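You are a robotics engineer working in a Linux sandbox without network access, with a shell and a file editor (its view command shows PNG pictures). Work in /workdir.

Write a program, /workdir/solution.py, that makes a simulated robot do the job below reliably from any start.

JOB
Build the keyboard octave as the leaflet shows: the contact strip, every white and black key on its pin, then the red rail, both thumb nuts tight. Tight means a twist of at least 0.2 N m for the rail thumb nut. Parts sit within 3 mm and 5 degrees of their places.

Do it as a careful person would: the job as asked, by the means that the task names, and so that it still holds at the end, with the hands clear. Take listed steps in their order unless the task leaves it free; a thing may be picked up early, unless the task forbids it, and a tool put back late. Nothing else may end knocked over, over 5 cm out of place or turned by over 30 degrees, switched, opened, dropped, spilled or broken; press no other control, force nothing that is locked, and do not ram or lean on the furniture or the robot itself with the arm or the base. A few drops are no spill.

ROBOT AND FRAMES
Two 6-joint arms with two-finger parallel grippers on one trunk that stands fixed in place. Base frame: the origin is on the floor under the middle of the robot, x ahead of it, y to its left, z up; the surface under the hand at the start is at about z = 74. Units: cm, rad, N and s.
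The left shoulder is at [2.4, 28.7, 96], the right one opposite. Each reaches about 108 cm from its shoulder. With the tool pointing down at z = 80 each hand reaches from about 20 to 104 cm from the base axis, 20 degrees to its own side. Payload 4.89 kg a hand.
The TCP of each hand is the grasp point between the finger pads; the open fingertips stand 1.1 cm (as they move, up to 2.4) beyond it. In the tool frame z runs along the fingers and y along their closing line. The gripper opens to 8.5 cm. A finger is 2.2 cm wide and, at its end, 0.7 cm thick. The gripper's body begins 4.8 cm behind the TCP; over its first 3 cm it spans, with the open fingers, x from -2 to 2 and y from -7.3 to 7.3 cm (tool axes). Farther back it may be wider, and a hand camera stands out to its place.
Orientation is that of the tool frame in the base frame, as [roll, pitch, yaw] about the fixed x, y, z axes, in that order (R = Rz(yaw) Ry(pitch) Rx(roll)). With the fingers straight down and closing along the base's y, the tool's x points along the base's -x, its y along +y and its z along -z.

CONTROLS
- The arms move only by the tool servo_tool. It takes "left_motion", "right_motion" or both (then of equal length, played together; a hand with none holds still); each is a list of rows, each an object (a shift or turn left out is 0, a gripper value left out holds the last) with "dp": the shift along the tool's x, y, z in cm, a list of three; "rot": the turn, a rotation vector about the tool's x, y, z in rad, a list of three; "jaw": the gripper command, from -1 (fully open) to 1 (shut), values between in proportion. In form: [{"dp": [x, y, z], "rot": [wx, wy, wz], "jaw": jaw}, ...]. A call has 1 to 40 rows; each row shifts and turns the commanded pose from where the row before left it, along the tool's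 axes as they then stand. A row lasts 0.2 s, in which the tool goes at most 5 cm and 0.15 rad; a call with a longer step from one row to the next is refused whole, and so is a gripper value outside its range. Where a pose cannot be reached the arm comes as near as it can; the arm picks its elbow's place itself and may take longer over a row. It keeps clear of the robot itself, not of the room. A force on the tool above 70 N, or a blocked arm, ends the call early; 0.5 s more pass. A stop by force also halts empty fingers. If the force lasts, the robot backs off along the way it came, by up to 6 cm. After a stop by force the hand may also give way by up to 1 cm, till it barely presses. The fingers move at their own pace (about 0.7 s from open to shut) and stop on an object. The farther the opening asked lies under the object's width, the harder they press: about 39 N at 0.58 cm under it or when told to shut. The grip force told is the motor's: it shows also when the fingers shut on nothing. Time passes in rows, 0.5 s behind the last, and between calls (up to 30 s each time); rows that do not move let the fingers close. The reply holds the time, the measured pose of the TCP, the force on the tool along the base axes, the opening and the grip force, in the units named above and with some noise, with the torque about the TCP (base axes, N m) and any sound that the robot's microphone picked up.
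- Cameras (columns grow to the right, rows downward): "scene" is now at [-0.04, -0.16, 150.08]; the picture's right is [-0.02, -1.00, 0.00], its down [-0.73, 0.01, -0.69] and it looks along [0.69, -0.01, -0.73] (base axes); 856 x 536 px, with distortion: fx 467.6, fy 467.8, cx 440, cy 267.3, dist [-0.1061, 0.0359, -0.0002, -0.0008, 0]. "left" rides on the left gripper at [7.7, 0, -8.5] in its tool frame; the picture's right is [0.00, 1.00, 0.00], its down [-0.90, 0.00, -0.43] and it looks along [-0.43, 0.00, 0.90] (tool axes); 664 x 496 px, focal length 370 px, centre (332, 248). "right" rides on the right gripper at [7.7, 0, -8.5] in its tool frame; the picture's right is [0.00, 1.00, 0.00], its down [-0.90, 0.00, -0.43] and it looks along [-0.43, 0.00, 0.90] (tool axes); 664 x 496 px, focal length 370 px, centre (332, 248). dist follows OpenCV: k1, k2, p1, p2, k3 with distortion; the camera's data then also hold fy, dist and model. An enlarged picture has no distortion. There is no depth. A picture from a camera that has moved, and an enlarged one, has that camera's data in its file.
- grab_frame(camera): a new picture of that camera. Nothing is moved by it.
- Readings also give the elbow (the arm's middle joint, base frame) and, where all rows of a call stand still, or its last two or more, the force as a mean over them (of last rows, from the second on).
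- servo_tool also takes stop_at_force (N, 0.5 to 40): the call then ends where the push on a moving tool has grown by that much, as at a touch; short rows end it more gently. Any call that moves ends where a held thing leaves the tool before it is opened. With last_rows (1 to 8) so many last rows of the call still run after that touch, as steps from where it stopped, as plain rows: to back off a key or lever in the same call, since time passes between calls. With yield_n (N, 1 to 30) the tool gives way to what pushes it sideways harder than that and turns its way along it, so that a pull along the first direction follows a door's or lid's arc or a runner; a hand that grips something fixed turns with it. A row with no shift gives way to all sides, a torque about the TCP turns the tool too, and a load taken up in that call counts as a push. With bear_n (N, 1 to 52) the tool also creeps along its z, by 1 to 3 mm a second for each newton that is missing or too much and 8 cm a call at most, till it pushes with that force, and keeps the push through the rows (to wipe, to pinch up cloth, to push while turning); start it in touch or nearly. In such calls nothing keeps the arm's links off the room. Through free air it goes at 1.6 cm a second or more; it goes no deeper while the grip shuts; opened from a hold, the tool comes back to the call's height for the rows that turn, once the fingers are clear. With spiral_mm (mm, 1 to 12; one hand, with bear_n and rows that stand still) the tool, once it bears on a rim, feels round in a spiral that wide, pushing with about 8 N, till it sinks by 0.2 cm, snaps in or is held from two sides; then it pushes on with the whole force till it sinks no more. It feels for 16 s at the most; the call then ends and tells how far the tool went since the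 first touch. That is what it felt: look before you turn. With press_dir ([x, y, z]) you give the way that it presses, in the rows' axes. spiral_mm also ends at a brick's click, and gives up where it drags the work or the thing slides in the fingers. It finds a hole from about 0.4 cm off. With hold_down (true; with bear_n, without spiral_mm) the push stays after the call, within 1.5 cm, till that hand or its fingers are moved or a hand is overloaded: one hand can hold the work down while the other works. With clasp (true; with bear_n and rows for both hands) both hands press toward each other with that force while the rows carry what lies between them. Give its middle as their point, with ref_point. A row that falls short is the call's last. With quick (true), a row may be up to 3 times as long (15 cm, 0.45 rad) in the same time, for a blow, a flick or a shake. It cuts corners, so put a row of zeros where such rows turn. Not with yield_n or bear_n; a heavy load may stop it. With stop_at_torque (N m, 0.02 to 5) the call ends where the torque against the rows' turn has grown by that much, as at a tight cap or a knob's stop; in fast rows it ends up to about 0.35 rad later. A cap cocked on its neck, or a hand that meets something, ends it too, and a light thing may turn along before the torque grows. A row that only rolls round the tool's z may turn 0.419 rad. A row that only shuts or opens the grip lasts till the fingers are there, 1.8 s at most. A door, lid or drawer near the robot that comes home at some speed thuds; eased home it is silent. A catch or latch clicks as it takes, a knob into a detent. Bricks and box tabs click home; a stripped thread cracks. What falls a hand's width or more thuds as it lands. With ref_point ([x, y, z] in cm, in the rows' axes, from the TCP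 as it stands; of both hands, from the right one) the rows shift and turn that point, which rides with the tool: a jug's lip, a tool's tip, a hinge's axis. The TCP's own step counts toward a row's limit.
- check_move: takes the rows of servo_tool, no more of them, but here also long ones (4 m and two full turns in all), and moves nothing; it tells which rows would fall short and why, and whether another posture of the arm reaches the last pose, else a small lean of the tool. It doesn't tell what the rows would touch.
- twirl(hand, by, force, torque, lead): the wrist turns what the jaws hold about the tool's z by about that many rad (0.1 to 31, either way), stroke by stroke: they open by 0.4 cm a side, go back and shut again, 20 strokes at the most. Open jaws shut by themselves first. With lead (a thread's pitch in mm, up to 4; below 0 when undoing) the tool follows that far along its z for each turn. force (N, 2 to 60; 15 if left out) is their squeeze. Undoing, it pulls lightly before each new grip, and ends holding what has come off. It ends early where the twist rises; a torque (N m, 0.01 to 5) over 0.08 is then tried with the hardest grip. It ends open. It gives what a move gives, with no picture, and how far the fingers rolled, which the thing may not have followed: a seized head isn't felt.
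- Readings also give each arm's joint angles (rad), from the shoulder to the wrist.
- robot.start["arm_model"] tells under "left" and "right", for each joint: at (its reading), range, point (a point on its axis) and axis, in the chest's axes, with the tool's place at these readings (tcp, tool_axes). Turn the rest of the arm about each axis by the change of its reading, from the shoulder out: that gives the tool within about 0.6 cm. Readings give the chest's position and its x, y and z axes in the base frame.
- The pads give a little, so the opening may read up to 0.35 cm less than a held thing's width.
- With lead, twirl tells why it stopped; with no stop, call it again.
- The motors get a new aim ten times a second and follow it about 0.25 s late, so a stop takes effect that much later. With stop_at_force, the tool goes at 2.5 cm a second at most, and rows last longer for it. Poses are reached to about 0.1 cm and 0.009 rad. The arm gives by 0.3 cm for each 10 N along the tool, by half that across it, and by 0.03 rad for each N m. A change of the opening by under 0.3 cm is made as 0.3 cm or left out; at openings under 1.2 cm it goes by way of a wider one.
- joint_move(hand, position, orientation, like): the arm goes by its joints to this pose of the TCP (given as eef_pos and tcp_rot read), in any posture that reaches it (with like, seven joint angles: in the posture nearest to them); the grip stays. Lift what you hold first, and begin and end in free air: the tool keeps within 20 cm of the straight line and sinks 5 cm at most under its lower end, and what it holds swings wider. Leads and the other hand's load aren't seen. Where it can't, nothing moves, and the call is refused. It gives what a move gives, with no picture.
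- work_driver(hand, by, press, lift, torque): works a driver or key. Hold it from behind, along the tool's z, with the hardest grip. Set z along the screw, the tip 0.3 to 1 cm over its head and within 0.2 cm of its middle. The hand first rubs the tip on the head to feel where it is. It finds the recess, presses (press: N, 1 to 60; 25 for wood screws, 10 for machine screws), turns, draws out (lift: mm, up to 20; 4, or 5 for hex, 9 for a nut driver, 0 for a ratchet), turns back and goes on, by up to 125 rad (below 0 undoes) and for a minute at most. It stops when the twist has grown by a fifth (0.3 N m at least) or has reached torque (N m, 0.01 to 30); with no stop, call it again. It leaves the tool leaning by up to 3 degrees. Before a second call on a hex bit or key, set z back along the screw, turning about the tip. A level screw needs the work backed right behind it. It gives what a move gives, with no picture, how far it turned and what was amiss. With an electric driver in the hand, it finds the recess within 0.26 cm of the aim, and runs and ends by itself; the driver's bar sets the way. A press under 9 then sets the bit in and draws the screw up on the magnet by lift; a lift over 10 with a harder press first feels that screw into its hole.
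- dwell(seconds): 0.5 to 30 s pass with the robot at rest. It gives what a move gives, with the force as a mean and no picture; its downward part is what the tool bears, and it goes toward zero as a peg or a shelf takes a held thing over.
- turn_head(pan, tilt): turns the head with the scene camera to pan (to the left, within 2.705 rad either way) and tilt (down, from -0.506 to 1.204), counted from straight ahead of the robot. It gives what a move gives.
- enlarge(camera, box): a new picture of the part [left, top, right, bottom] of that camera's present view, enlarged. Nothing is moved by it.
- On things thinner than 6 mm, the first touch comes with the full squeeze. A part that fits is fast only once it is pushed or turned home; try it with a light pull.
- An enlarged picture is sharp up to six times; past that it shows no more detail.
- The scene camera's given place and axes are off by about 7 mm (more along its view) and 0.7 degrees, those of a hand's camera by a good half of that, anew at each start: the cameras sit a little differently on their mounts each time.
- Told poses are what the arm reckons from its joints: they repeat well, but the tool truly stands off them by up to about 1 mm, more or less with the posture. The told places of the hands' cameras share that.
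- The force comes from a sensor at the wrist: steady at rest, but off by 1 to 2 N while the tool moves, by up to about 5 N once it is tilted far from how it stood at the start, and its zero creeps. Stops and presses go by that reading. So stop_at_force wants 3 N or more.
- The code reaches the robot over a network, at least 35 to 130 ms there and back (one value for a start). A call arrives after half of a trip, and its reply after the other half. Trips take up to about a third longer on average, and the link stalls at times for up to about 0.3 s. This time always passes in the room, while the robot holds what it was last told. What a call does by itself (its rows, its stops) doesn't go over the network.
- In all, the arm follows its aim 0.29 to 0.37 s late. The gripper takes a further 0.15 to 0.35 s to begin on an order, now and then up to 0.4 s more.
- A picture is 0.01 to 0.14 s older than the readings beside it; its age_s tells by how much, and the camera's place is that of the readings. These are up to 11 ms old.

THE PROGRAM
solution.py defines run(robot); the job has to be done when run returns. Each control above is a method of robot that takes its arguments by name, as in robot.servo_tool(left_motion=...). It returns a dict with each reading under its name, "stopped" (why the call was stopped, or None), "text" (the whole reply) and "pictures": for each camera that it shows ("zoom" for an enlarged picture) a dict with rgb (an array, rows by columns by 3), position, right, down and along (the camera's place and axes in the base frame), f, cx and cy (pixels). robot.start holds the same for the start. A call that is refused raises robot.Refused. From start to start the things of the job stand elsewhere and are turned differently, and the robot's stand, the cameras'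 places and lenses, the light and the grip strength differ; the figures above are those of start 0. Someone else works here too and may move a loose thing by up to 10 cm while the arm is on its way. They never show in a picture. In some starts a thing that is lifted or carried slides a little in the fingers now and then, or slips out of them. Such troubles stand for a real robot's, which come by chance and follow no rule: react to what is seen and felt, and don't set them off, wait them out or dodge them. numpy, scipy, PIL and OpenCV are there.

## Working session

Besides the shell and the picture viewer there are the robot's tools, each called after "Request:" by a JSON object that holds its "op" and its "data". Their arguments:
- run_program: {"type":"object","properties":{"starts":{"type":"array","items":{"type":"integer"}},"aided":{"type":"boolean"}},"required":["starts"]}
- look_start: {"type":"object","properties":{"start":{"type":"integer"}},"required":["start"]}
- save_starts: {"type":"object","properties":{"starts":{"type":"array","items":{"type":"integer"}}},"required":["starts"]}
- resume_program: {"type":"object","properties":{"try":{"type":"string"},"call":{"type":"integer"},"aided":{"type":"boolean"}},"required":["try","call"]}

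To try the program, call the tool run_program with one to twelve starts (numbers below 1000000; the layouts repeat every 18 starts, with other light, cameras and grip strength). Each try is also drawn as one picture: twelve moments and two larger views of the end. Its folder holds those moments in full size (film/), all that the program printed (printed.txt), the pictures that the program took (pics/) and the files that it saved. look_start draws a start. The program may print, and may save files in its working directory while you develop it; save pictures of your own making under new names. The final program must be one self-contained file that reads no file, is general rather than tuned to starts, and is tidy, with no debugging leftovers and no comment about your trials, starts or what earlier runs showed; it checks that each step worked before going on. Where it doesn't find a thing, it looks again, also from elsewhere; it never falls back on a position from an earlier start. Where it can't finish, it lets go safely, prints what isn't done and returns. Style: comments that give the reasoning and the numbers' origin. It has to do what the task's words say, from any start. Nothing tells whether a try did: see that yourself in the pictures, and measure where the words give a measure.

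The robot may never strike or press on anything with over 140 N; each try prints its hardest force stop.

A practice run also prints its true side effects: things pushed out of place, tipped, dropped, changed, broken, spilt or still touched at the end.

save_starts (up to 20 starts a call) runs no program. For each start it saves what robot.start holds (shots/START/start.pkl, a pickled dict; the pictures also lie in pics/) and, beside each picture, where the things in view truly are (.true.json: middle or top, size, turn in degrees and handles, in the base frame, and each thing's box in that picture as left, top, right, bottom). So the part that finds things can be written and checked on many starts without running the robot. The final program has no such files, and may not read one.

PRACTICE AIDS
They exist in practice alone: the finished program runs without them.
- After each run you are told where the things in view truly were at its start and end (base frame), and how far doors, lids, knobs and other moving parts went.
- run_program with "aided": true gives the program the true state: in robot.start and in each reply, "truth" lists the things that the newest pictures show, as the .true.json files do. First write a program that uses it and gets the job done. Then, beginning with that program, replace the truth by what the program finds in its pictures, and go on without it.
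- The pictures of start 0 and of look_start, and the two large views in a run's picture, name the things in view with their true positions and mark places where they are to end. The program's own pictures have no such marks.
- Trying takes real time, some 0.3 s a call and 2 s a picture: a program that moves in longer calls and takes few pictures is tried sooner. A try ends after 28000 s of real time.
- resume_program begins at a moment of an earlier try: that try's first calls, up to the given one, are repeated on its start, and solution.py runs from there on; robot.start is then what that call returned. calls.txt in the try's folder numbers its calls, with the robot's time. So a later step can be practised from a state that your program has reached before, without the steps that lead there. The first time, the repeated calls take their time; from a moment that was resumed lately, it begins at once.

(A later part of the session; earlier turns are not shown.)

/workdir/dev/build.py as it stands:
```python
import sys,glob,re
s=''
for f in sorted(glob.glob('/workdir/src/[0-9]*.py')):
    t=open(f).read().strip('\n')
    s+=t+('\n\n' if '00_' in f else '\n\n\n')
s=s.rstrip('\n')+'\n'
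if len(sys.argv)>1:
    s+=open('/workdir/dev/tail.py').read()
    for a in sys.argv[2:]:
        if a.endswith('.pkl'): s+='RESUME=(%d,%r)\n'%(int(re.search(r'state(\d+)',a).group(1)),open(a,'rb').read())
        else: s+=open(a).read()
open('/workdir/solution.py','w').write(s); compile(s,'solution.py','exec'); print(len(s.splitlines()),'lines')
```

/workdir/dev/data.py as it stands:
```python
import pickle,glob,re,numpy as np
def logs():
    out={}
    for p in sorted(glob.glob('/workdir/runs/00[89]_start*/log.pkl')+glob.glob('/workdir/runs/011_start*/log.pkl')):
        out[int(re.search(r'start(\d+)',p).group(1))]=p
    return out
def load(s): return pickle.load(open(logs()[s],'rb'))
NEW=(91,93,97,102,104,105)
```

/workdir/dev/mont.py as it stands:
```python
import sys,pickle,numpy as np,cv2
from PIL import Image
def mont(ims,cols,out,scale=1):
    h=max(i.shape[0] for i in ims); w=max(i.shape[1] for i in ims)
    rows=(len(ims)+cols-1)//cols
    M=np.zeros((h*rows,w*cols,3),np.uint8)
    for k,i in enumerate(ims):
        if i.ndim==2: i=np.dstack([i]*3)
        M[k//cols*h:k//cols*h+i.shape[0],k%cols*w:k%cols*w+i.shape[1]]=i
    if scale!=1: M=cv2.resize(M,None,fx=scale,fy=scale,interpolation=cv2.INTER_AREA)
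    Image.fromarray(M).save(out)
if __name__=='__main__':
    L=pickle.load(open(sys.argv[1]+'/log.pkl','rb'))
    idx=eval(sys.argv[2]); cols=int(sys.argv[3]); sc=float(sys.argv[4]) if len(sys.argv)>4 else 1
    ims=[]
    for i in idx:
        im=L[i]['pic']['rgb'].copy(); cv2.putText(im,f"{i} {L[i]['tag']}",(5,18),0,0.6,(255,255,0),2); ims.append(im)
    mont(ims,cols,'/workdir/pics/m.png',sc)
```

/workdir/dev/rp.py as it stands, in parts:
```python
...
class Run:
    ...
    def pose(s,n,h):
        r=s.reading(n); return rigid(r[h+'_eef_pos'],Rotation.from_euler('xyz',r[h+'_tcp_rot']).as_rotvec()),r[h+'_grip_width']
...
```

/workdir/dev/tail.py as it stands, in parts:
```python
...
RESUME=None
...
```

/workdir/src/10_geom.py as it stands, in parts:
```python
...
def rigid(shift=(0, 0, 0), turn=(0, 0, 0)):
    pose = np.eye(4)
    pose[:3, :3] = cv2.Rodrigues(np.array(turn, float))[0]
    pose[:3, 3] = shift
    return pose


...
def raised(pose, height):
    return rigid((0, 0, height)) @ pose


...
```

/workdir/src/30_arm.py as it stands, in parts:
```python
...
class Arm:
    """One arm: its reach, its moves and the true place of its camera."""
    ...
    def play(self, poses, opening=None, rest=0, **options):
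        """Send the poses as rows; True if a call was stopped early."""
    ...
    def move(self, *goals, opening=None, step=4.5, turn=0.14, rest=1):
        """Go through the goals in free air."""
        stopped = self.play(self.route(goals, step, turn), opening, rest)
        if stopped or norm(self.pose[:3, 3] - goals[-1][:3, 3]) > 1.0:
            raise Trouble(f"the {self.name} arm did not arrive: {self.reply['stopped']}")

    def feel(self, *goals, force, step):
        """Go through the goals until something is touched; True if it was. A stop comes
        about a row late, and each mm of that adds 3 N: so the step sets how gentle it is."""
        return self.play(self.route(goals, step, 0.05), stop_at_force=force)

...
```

View /tmp/a.png

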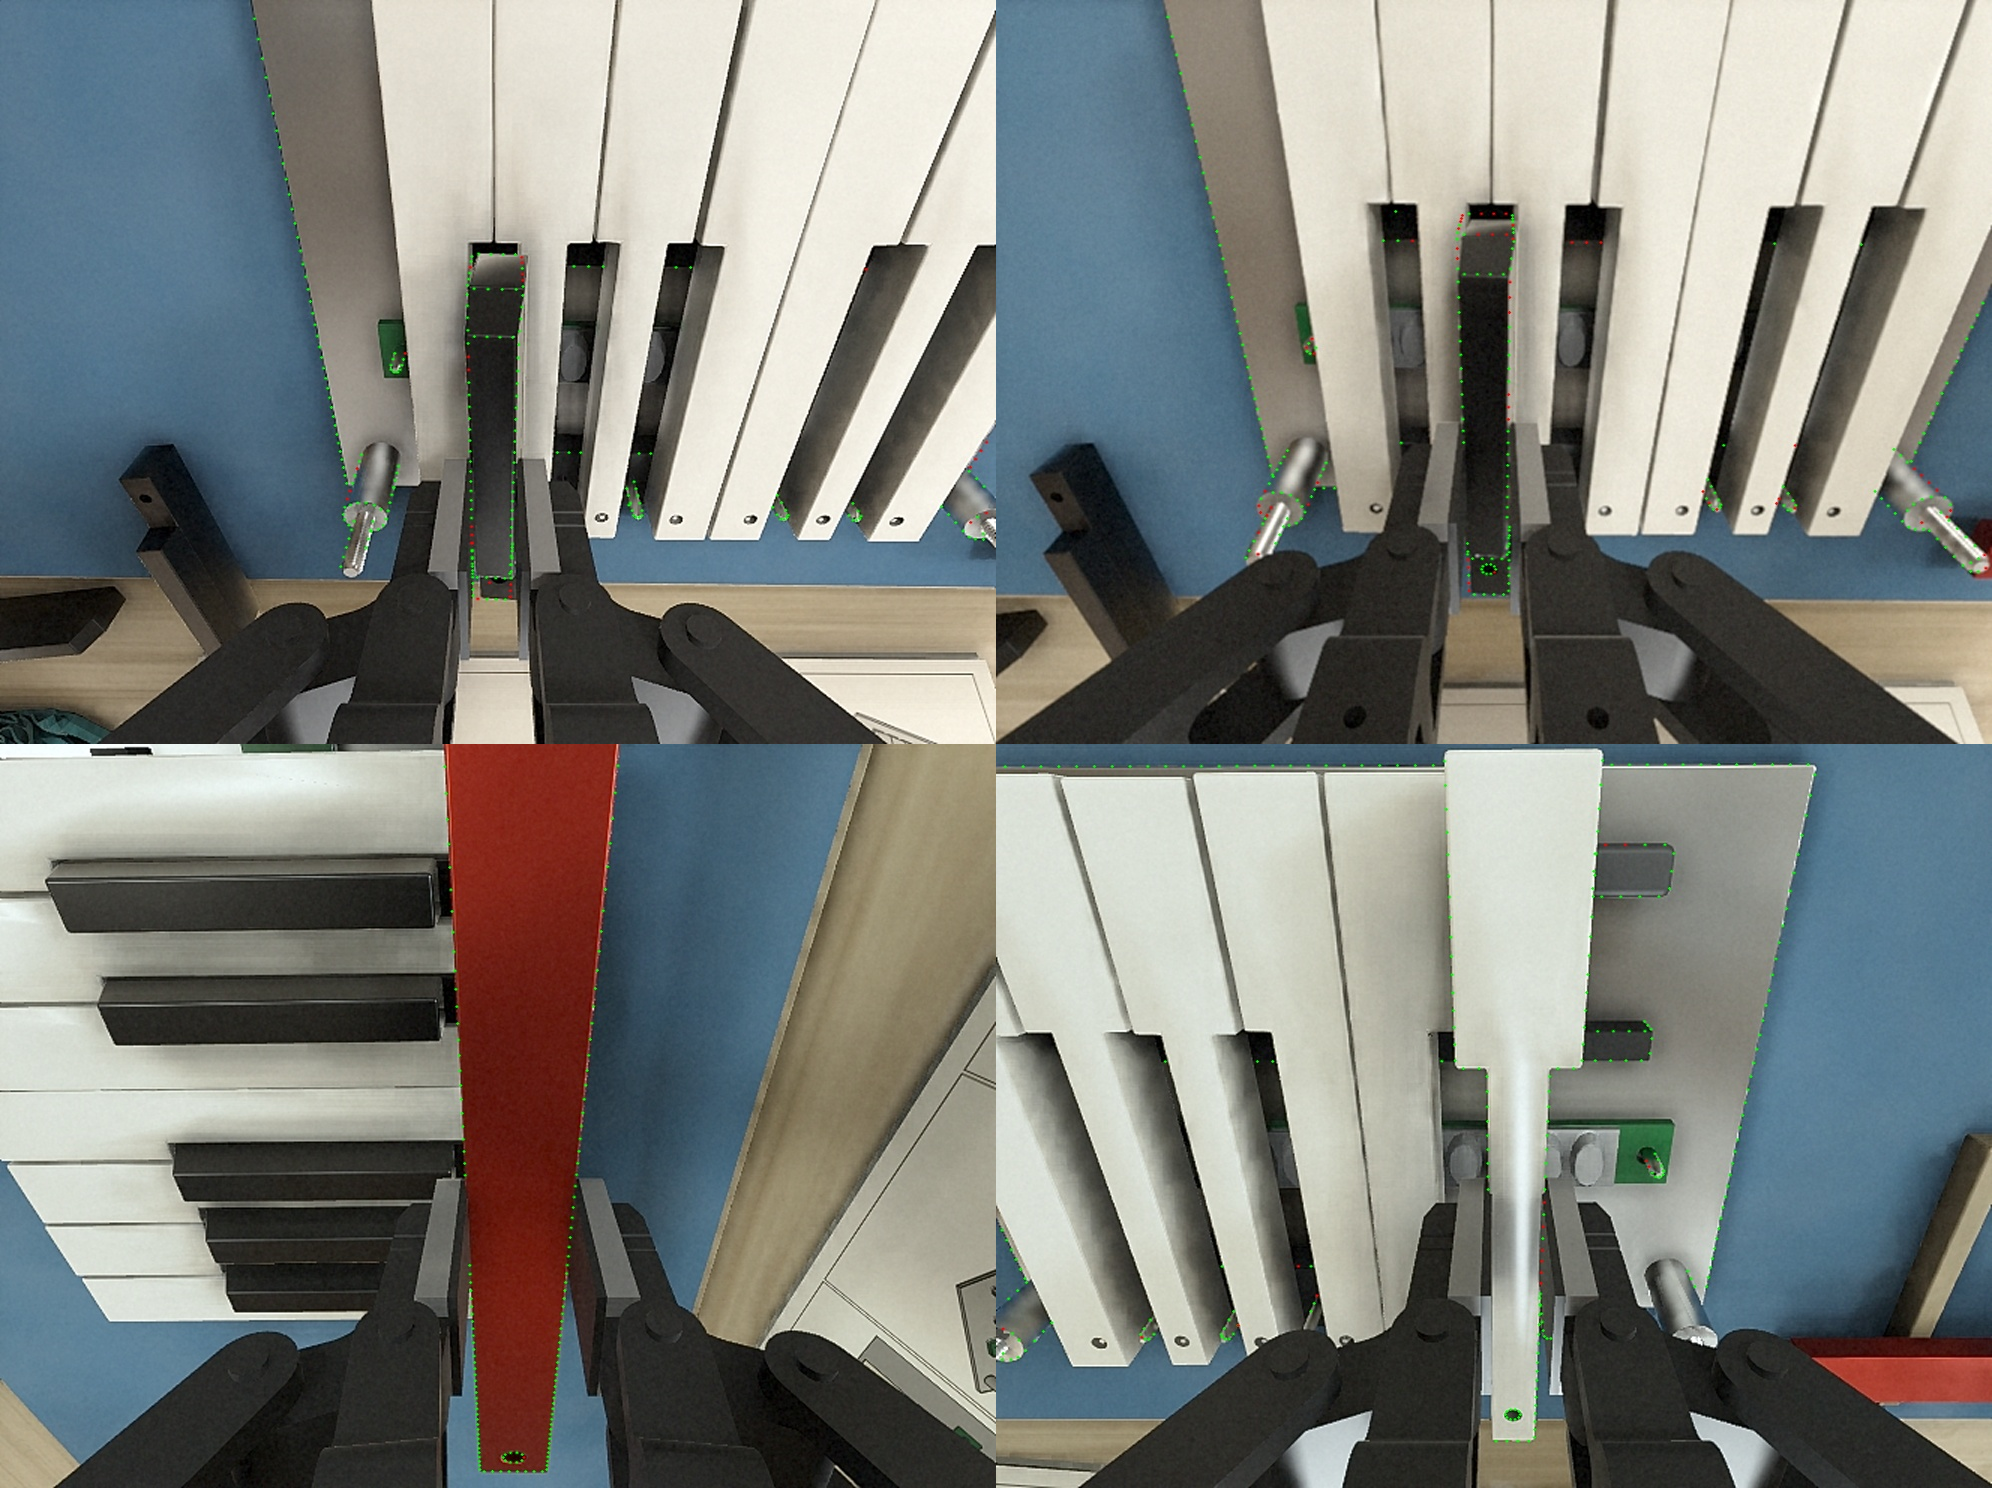

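```bash
cd /workdir && cat > dev/ex_sp.py <<'E'
def run(robot):
    import pickle
    robot.start=dict(robot.start); robot.start['arm_model']=pickle.loads(RESUME[1])['model']
    r=robot.dwell(seconds=0.5); robot.start.update({k:v for k,v in r.items() if k!='pictures'})
    name='left' if r['left_finger_force']>r['right_finger_force'] and r['left_grip_width']>.5 or r['right_grip_width']<.5 else 'right'
    a=Arm(robot,name); P=a.pose.copy(); print(name,P[:3,3],a.opening)
    down=(-P[2,:3]).tolist()
    def spiral(off,mm=4,n=9):
        a.move(rigid((*off,0))@P,step=1); t=a.reply['clock']
        a.play([],rest=2,bear_n=n,spiral_mm=mm,press_dir=down)
        print('spiral',off,'->',a.pose[:3,3]-P[:3,3],a.reply[name+'_force'],'%.1fs'%(a.reply['clock']-t),'open %.2f'%a.opening,'|',(a.reply['stopped'] or '')[:200],'|',[l[:200] for l in a.reply['text'].splitlines() if not l.startswith(('left_','right_','clock','chest','head','stopped'))][:2])
        e=a.pose[:3,3]-P[:3,3]; a.move(raised(a.pose,-e[2]),step=.5); return e
    def push(off,f):
        a.move(rigid((*off,0))@P,step=1)
        s=a.feel(rigid((*off,-1.3))@P,force=f,step=.13)
        print('push',off,f,s,a.pose[:3,3]-P[:3,3],a.reply[name+'_force'])
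        a.move(raised(a.pose,P[2,3]-a.pose[2,3]),step=.5)
    robot.grab_frame(camera=name)
    e=spiral((0,0))
    robot.grab_frame(camera=name)
    if e[2]<-.9: P=rigid((e[0],e[1],0))@P
    for off in ((0,0),(.1,0),(-.1,0),(0,.1),(0,-.1),(.17,0),(-.17,0),(0,.17),(0,-.17)): push(off,12)
    robot.grab_frame(camera=name)
    for off in ((.25,0),(0,-.25),(-.3,.2)): spiral(off)
    robot.grab_frame(camera=name)
E
python dev/build.py dev runs/014_start0/state022.pkl dev/ex_sp.py
```

```text
1636 lines
```

Request:
{"op": "resume_program", "data": {"try": "014_start0", "call": 98}}

```text
start 0: the program ran to its end; ended at 308 s after 44 calls; force stops 0; side effects: keys strip is still touched; picture: runs/015_start0/film.png
truly, at the start (base frame, cm): contact strip middle [85.0, 24.5, 76.6], turned -90.0 degrees; red hinge rail middle [91.0, 24.5, 76.5], turned -90.0 degrees; right notched white key middle [72.0, 32.5, 76.0], turned -87.0 degrees; twice notched white key middle [72.0, -23.5, 76.0], turned -92.0 degrees; left notched white key middle [61.3, 0.1, 75.9], turned 72.0 degrees; right notched white key middle [72.0, -29.0, 76.0], turned -88.0 degrees; twice notched white key middle [72.0, 27.0, 76.0], turned -92.0 degrees; twice notched white key middle [67.5, -12.2, 76.0], turned 177.0 degrees; left notched white key middle [63.8, 9.7, 76.0], turned -89.0 degrees; loose black key middle [96.1, -35.0, 76.5], turned -86.0 degrees; loose black key middle [79.1, -44.3, 75.4], turned 49.0 degrees; loose black key middle [59.8, -27.7, 75.4], turned -174.0 degrees; loose black key middle [90.1, -20.1, 76.5], turned 26.0 degrees; loose black key middle [94.5, -42.5, 76.2], turned 33.0 degrees; rail thumb nut middle [69.0, -35.5, 75.7],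 turned -90.0 degrees; rail thumb nut middle [76.0, -35.5, 75.7], turned -90.0 degrees
truly, at the end (base frame, cm): contact strip middle [82.0, -1.0, 78.4], turned -91.0 degrees; red hinge rail middle [91.0, 24.5, 76.5], turned -90.0 degrees; twice notched white key middle [72.0, -23.5, 76.0], turned -92.0 degrees; left notched white key middle [61.2, 0.1, 75.9], turned 72.0 degrees; right notched white key middle [72.0, -29.0, 76.0], turned -88.0 degrees; twice notched white key middle [67.5, -12.2, 76.0], turned 177.0 degrees; left notched white key middle [63.8, 9.7, 76.0], turned -89.0 degrees; loose black key middle [96.1, -35.0, 76.5], turned -86.0 degrees; loose black key middle [79.1, -44.3, 75.4], turned 49.0 degrees; loose black key middle [59.8, -27.7, 75.4], turned -174.0 degrees; loose black key middle [90.1, -20.1, 76.5], turned 26.0 degrees; loose black key middle [94.5, -42.5, 76.2], turned 33.0 degrees; rail thumb nut middle [69.0, -35.5, 75.7], turned -90.0 degrees; rail thumb nut middle [76.0, -35.5, 75.7], turned -90.0 degrees; keyboard chassis middle [80.3, -0.9, 77.9], turned -91.0 degrees; keyboard parts board middle [79.0, -1.0, 75.0], turned -90.0 degrees
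left [82.78 -1.08 80.01] 2.0
spiral (0, 0) -> [-0.58  0.22 -1.89] [9.5, -4.4, 3.9] 18.5s open 2.05 |  | ["left joints allow a turn about the tool's z of: [4.887, -1.047]", 'the left tool went since the first touch: [-0.56, 0.22, 0.0]']
push (0, 0) 12 False [ 0.08  0.   -0.94] [0.9, 0.5, 5.5]
push (0.1, 0) 12 False [ 0.13  0.   -0.91] [-1.1, 1.1, 4.9]
push (-0.1, 0) 12 False [-0.06  0.01 -0.99] [-1.0, 1.0, 7.0]
push (0, 0.1) 12 False [ 0.03 -0.02 -1.01] [-1.5, 0.7, 5.2]
push (0, -0.1) 12 False [ 0.05  0.   -0.95] [-0.6, 1.8, 5.9]
push (0.17, 0) 12 False [ 0.15  0.02 -1.01] [-3.8, 0.9, 5.4]
push (-0.17, 0) 12 True [-0.14  0.03 -0.66] [1.1, -0.2, 0.2]
push (0, 0.17) 12 False [ 0.01  0.12 -0.97] [-1.7, 1.1, 5.5]
push (0, -0.17) 12 False [ 0.04 -0.19 -0.64] [-3.7, 1.7, 11.1]
spiral (0.25, 0) -> [ 0.05  0.11 -1.38] [-0.5, -1.2, 1.4] 5.9s open 2.00 | stopped in row 2 (left hand): it sank and bears again, or is held from two sides; the commanded pose is now the measured one | ["left joints allow a turn about the tool's z of: [4.887, -1.047]", 'the left tool went since the first touch: [-0.29, 0.09, -0.75]']
spiral (0, -0.25) -> [-0.18 -0.03 -1.9 ] [-0.9, 0.3, 2.3] 6.4s open 2.00 | stopped in row 2 (left hand): it sank and bears again, or is held from two sides; the commanded pose is now the measured one | ["left joints allow a turn about the tool's z of: [4.887, -1.047]", 'the left tool went since the first touch: [-0.2, 0.2, -1.31]']
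spiral (-0.3, 0.2) -> [-0.26 -0.02 -1.65] [-0.6, -0.1, 0.1] 7.5s open 2.00 | stopped in row 2 (left hand): it sank and bears again, or is held from two sides; the commanded pose is now the measured one | ["left joints allow a turn about the tool's z of: [4.887, -1.047]", 'the left tool went since the first touch: [0.03, -0.19, -0.94]']
```

```bash
ps aux --sort=-%cpu | head -5 | cut -c1-200; nproc; free -m
```

```text
USER       PID %CPU %MEM    VSZ   RSS TTY      STAT START   TIME COMMAND
root      3718  0.3  0.0      0     0 ?        I    05:41   0:23 [kdamond.0]
root         1  0.3  0.3  66676 13864 ?        S<Ll 02:09   1:02 /process_api --firecracker-init --addr 0.0.0.0:2024 --max-ws-buffer-size 32768 --block-local-connections --log-vsock-port 5002 --contro
root      2801  0.0  0.0      0     0 ?        I    03:37   0:01 [kworker/1:0-virtio_vsock]
2
               total        used        free      shared  buff/cache   available
Mem:            3984         310        3725          13         145        3674
Swap:              0           0           0
```

```bash
cd /workdir && for d in runs/009_start36 runs/009_start79 runs/009_start51; do ls -la --time-style=full-iso $d/pics | sed -n '10p;$p' | cut -c30-; done; python - <<'E'
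import cv2,numpy as np,glob
exec(open('/workdir/dev/lib.py').read())
R=Run('014_start0')
ims=[]
for n,(x0,y0,x1,y1) in ((229,(250,0,450,496)),(272,(240,0,440,496)),(274,(240,0,440,496)),(304,(240,0,440,496))):
    im=cv2.imread(R.file[n]); im=(255*(im/255.)**.6).astype(np.uint8); ims.append(cv2.resize(im[y0:y1,x0:x1],None,fx=2.5,fy=2.5,interpolation=cv2.INTER_CUBIC))
cv2.imwrite('/tmp/a.png',np.hstack(ims))
E
```

```text
71 1970-01-01 00:00:00.000000000 +0000 005_scene.json
82 1970-01-01 00:00:00.000000000 +0000 058_right.png
72 1970-01-01 00:00:00.000000000 +0000 004_scene.json
70 1970-01-01 00:00:00.000000000 +0000 055_right.png
71 1970-01-01 00:00:00.000000000 +0000 004_scene.json
18 1970-01-01 00:00:00.000000000 +0000 054_right.png
```

View /tmp/a.png

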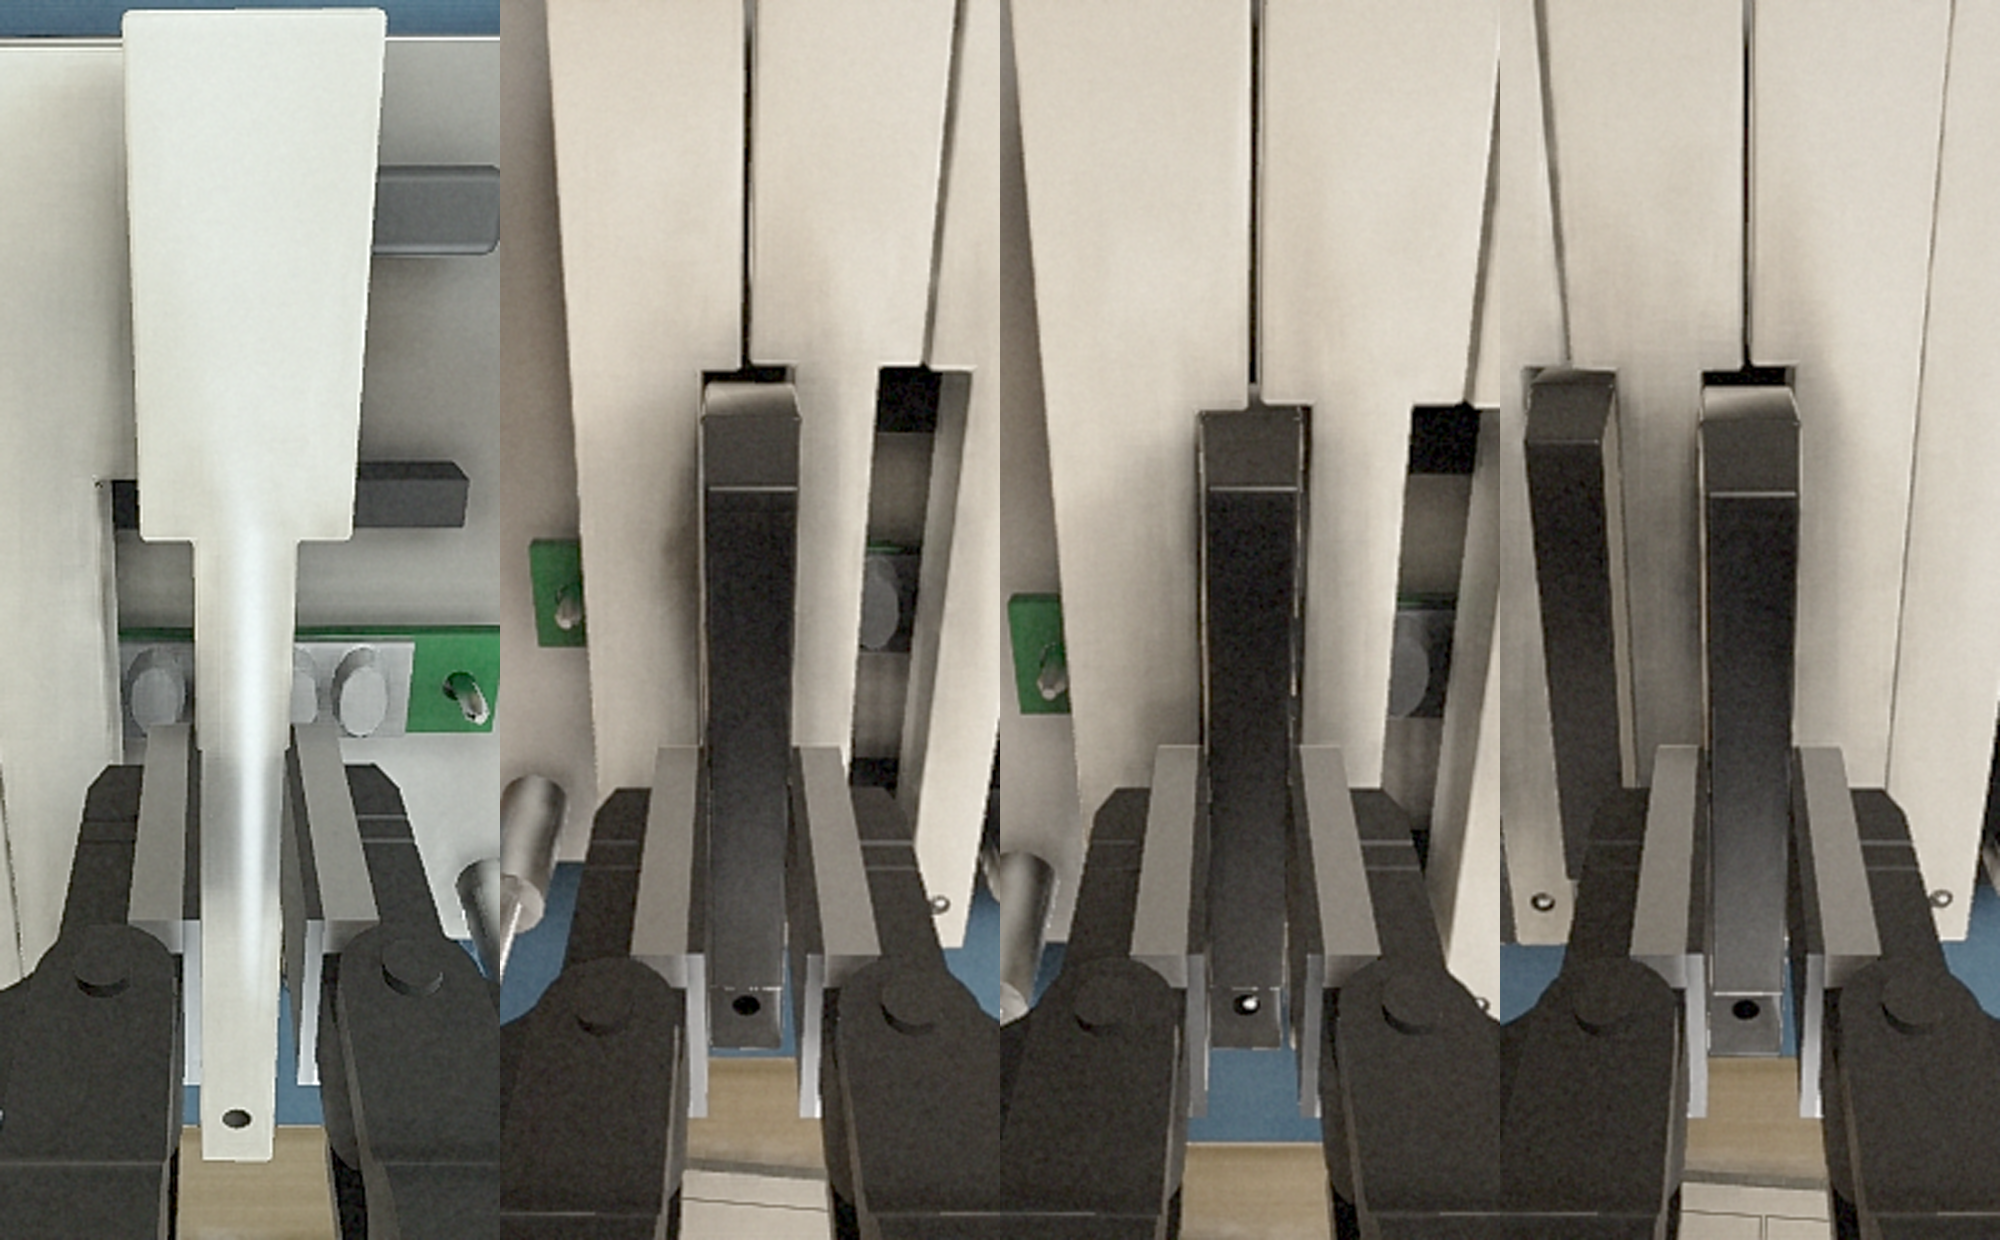

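```bash
cd /workdir; ls; ls src dev runs; wc -l src/* dev/*.py
```

```text
dev
pics
runs
shots
solution.py
src
start0
dev:
base0.py
build.py
cal.pkl
ch.pkl
collect.py
collect2.py
data.py
ex1.py
ex2.py
ex3.py
ex4.py
ex_sp.py
idn.py
kin0.py
lib.py
meas0.py
meas1.py
meas2.py
meas3.py
meas4.py
meas5.py
mkworld.py
model.py
mont.py
mtools.py
rp.py
t_board.py
t_c2.py
t_c3.py
t_cal.py
t_col.py
t_find.py
t_g.py
t_g2.py
t_hand.py
t_head.py
t_id.py
t_plan.py
t_v.py
t_x.py
tail.py
tkin.py
tmp.py
worlds.py
zoomat.py

runs:
002_start1
003_start2
004_start2
005_start2
006_start2
007_start2
008_start19
008_start23
008_start32
009_start36
009_start40
009_start44
009_start47
009_start51
009_start56
009_start60
009_start66
009_start75
009_start79
010_start2
011_start102
011_start104
011_start105
011_start91
011_start93
011_start97
012_start0
012_start1
012_start13
012_start5
013_start0
014_start0
014_start1
014_start5
015_start0

src:
00_head.py
10_geom.py
20_shapes.py
30_arm.py
40_vision.py
45_find.py
50_bench.py
55_grips.py
60_job.py
     9 src/00_head.py
    80 src/10_geom.py
   160 src/20_shapes.py
   134 src/30_arm.py
   173 src/40_vision.py
   223 src/45_find.py
    92 src/50_bench.py
   207 src/55_grips.py
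   418 src/60_job.py
    49 dev/base0.py
    12 dev/build.py
    35 dev/collect.py
    40 dev/collect2.py
     8 dev/data.py
    16 dev/ex1.py
    47 dev/ex2.py
    36 dev/ex3.py
    20 dev/ex4.py
    25 dev/ex_sp.py
    54 dev/idn.py
    19 dev/kin0.py
    30 dev/lib.py
    16 dev/meas0.py
    26 dev/meas1.py
    36 dev/meas2.py
    44 dev/meas3.py
    22 dev/meas4.py
    14 dev/meas5.py
     9 dev/mkworld.py
     1 dev/model.py
    18 dev/mont.py
   105 dev/mtools.py
    26 dev/rp.py
    26 dev/t_board.py
     8 dev/t_c2.py
    13 dev/t_c3.py
    12 dev/t_cal.py
    27 dev/t_col.py
    25 dev/t_find.py
    12 dev/t_g.py
     7 dev/t_g2.py
    12 dev/t_hand.py
    23 dev/t_head.py
    26 dev/t_id.py
    36 dev/t_plan.py
     8 dev/t_v.py
    11 dev/t_x.py
   109 dev/tail.py
    14 dev/tkin.py
     1 dev/tmp.py
    35 dev/worlds.py
     8 dev/zoomat.py
  2617 total
```

```bash
cd /workdir; cat src/00_head.py src/10_geom.py src/20_shapes.py
```

```text
"""Build the keyboard octave: contact strip, white keys, black keys, rail, thumb nuts.

The head camera finds the chassis, on which both hand cameras are then calibrated.
Every loose part is identified from two close views, looked at once more before
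it is gripped, measured in the fingers, lowered onto its pins by touch and pressed
home. A key that lies on its side is passed from hand to hand; one that lies
awkwardly is first laid on the mat. The nuts are tightened by the wrist's torque.
"""

import itertools
from dataclasses import dataclass
from functools import lru_cache

import cv2
import numpy as np
from numpy.linalg import inv, norm
from scipy.optimize import least_squares
from scipy.spatial import ConvexHull, KDTree
from scipy.spatial.transform import Rotation


class Trouble(Exception):
    """A step did not work out; the caller looks again or gives up."""


# ----------------------------------------------------------------------------
# Poses are 4 x 4 matrices; lengths are in cm and angles in rad.
# ----------------------------------------------------------------------------

def rigid(shift=(0, 0, 0), turn=(0, 0, 0)):
    pose = np.eye(4)
    pose[:3, :3] = cv2.Rodrigues(np.array(turn, float))[0]
    pose[:3, 3] = shift
    return pose


def rot_x(angle):
    return rigid(turn=(angle, 0, 0))


def rot_y(angle):
    return rigid(turn=(0, angle, 0))


def rot_z(angle):
    return rigid(turn=(0, 0, angle))


def raised(pose, height):
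    return rigid((0, 0, height)) @ pose


def backed_off(pose, distance):
    return pose @ rigid((0, 0, -distance))


def carry(pose, points):
    return np.asarray(points) @ pose[:3, :3].T + pose[:3, 3]


def rotvec(pose):
    return Rotation.from_matrix(pose[:3, :3]).as_rotvec()


def shifted(pose, change):
    """The pose after a shift and a turn (six numbers) in its own axes."""
    return pose @ rigid(change[:3], change[3:])


def difference(pose, other):
    """Shift and turn from one pose to another, in the axes of the first."""
    change = inv(pose) @ other
    return np.r_[change[:3, 3], rotvec(change)]


def heading(pose):
    return np.arctan2(pose[1, 0], pose[0, 0])


def wrap(angle):
    return (angle + np.pi) % (2 * np.pi) - np.pi


def unit(vector):
    return vector / np.maximum(norm(vector, axis=-1, keepdims=True), 1e-9)


DOWN = rot_y(np.pi)     # fingers down, closing along y, camera on the robot's side


# ----------------------------------------------------------------------------
# Shapes. One model of each thing serves for fitting it to pictures, for
# telling what it hides, and for keeping clear of it.
# ----------------------------------------------------------------------------

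def box(x, y, z):
    return np.array(list(itertools.product(x, y, z)), float)


def circle(x, y, z, radius, sides=16):
    angle = np.arange(sides) * 2 * np.pi / sides
    return np.c_[x + radius * np.cos(angle), y + radius * np.sin(angle), np.full(sides, z)]


def peg(x, y, heights, radius, sides=8):
    return np.vstack([circle(x, y, z, radius, sides) for z in heights])


class Shape:
    """A union of convex solids, each given by its corners. Marks are outlines
    of holes on a level face, as (corners, +1 on top or -1 beneath)."""

    def __init__(self, solids, marks=(), spacing=0.3):
        self.solids = solids
        planes, edges = [], []
        for corners in solids:
            hull = ConvexHull(corners)
            faces = np.unique(hull.equations.round(6) + 0.0, axis=0)
            planes.append(faces)
            on = abs(corners @ faces[:, :3].T + faces[:, 3]) < 1e-3
            for a, b in itertools.combinations(range(len(faces)), 2):
                ends = corners[on[:, a] & on[:, b]]
                if len(ends) == 2:
                    edges.append((*ends, faces[a, :3], faces[b, :3]))
        for ring, side in marks:
            face = np.array([0, 0, side])
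            edges += [(a, b, face, face) for a, b in zip(ring, np.roll(ring, 1, 0))]
        self.planes = np.vstack(planes)
        self.first = np.cumsum([0] + [len(p) for p in planes[:-1]])
        rows = []
        for a, b, face, other in edges:
            count = int(np.ceil(norm(b - a) / spacing))
            rows += [np.r_[a + (b - a) * (i + 0.5) / count, (b - a) / count, face, other] for i in range(count)]
        points, steps, faces, others = np.split(np.array(rows), 4, axis=1)
        # Where another solid covers one of its two faces, an edge is only a seam.
        self.is_mark = (faces == others).all(1)
        real = self.is_mark | ((self.gap(points + 0.02 * faces - 0.005 * others) > 0)
                               & (self.gap(points + 0.02 * others - 0.005 * faces) > 0))
        self.points, self.steps, self.faces, self.others, self.is_mark = (
            a[real] for a in (points, steps, faces, others, self.is_mark))
        self.corners = np.vstack(solids)
        self.hull = np.r_[self.corners, self.points]
        self.middle = (self.corners.min(0) + self.corners.max(0)) / 2
        self.radius = norm(self.corners - self.middle, axis=1).max()

    def gap(self, points):
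        """About how far each point lies outside the shape (inside: below zero)."""
        beyond = self.planes[:, :3] @ points.T + self.planes[:, 3:]
        return np.maximum.reduceat(beyond, self.first).min(0)

    def hides(self, points, eye):
        """Whether the line from each point to the eye passes through the shape."""
        start = self.planes[:, :3] @ points.T + self.planes[:, 3:] + 0.02
        rate = (self.planes[:, :3] @ eye + self.planes[:, 3])[:, None] + 0.02 - start
        crossing = -start / np.where(abs(rate) < 1e-9, 1e-9, rate)
        enters = np.maximum.reduceat(np.where(rate <= -1e-9, crossing, 0).clip(0), self.first)
        leaves = np.minimum.reduceat(np.where(rate > -1e-9, crossing, 1).clip(None, 1), self.first)
        return (enters < leaves).any(0)


@dataclass(eq=False)
class Body:
    shape: Shape
    pose: np.ndarray

    @property
    def middle(self):
        return carry(self.pose, self.shape.middle)

    def gap(self, other):
        """The least distance between two bodies, to within the spacing of their edge points."""
        mine, theirs = carry(self.pose, self.shape.corners), carry(other.pose, other.shape.corners)
        apart = np.maximum(mine.min(0) - theirs.max(0), theirs.min(0) - mine.max(0)).max()
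        if apart > 3:
            return apart
        return min(one.shape.gap(carry(inv(one.pose) @ two.pose, two.shape.hull)).min()
                   for one, two in ((self, other), (other, self)))


def clear(bodies, obstacles, margin):
    return all(body.gap(obstacle) > margin for obstacle in obstacles for body in bodies)


# All sizes below were measured in the hand cameras' pictures. A part's frame
# lies in the middle of its underside, with x along it, toward a key's hole.

def through_hole(x, top, radius):
    return [(circle(x, 0, top, radius, 10), 1), (circle(x, 0, 0, radius, 10), -1)]


def white_key(right, left):
    """A head and a tail, which is notched to 0.55 from the middle."""
    return Shape([box((-7.5, -2.5), (-1.1, 1.1), (0, 1.8)), box((-2.5, 7.5), (-right, left), (0, 1.8))],
                 through_hole(6.5, 1.8, 0.19))


RIGHT_NOTCHED, TWICE_NOTCHED, LEFT_NOTCHED = white_key(0.55, 1.1), white_key(0.55, 0.55), white_key(1.1, 0.55)
BLACK_KEY = Shape([box((-5.05, 5.05), (-0.55, 0.55), (0, 1.8)),
                   np.r_[box((-5.05, 2.5), (-0.55, 0.55), [1.8]), box((-4.61, 2.5), (-0.47, 0.47), [2.9])]],
                  through_hole(4.06, 1.8, 0.2))
STRIP = Shape([box((-9.5, 9.5), (-1, 1), (0, 0.35)), box((-8.06, 8.06), (-0.97, 0.97), (0.35, 0.5))],
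              through_hole(-8.8, 0.35, 0.26) + through_hole(8.8, 0.35, 0.26))
RAIL = Shape([box((-11, 11), (-1.1, 1.1), (0, 0.9))], through_hole(-10, 0.9, 0.35) + through_hole(10, 0.9, 0.35))
NUT = Shape([peg(0, 0, (0, 1.3), 1.28, 24)], through_hole(0, 1.3, 0.34))

# The chassis' frame lies in the middle of its plate's top, with x toward the
# pins and y toward the low notes. Pins stand half a white key's pitch apart.
PLATE_THICKNESS, PIN_X, PIN_PITCH, POST = 0.6, 6.43, 1.175, (6.45, 10.0)
CHASSIS = Shape(
    [box((-8, 8), (-11.45, 11.45), (-PLATE_THICKNESS, 0)),
     box((5.27, 7.75), (-8.26, 8.26), (0, 0.96)),                   # bar that carries the pins
     box((-2.22, -1.44), (-8.26, 8.26), (0, 1.0))]                  # bar that the keys rest on
    + [box((-6.39, -5.45), (y - 0.77, y + 0.77), (0, 2.41)) for y in np.arange(-6, 7, 2) * PIN_PITCH]
    + [peg(PIN_X, k * PIN_PITCH, (0.96, 2.6), 0.16) for k in range(-6, 7) if k != 1]
    + [solid for side in (-1, 1) for solid in (
        peg(1.69, 8.8 * side, (0, 1.35), 0.16),                     # pin for the strip
        peg(POST[0], POST[1] * side, (0, 2.85), 0.69, 16),
        peg(POST[0], POST[1] * side, (2.85, 4.9), 0.3))], spacing=0.4)

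FULL_OPEN = 8.5
# The hand camera's nominal place in the tool frame (columns: right, down, along).
CAMERA = rigid((7.7, 0, -8.5), (0, -np.radians(25.5), 0)) @ rot_z(np.pi / 2)


def tip_reach(opening):
    """How far the fingertips stand beyond the TCP. They swing on links 5.7 cm
    long, from 1.1 cm when open to 2.4 cm when nearly shut."""
    return np.sqrt(5.7 ** 2 - (opening / 2 - 0.6) ** 2) - 3.3


@lru_cache(maxsize=None)
def hand_shape(opening, with_camera):
    """Pads, pad carriers, finger links, body and camera in the tool frame."""
    inner, tip = opening / 2, tip_reach(opening)
    sections = [(1.1, [(inner, tip), (inner + 0.7, tip), (inner + 0.7, tip - 3.75), (inner, tip - 3.75)]),
                (1.1, [(inner + 0.5, tip - 0.63), (inner + 1.15, tip - 0.63), (inner + 1.4, tip - 1.15),
                       (inner + 1.5, tip - 3.75), (inner + 0.5, tip - 3.75)]),
                (1.4, [(inner + 1.4, tip - 3.4), (inner + 3.1, tip - 4.7), (max(6.3, inner + 3.1), -5.8),
                       (6.5, -8.5), (2, -8.5)]),
                (2.0, [(inner, tip - 3.9), (inner + 1.4, tip - 3.9), (2.2, -8.5), (0.6, -8.5)])]
    solids = [np.array([(x, side * y, z) for y, z in outline for x in (-half, half)])
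              for half, outline in sections for side in (-1, 1)]
    camera = carry(CAMERA, box((-3, 3), (-2.2, 2.2), (-3.5, 0.3)))
    return Shape(solids + [peg(0, 0, (-26, -7.8), 4.8)] + [camera] * with_camera, spacing=0.6)


def hand_at(pose, opening, with_camera=True):
    return Body(hand_shape(round(float(np.clip(opening, 0, FULL_OPEN)), 1), with_camera), pose)
```

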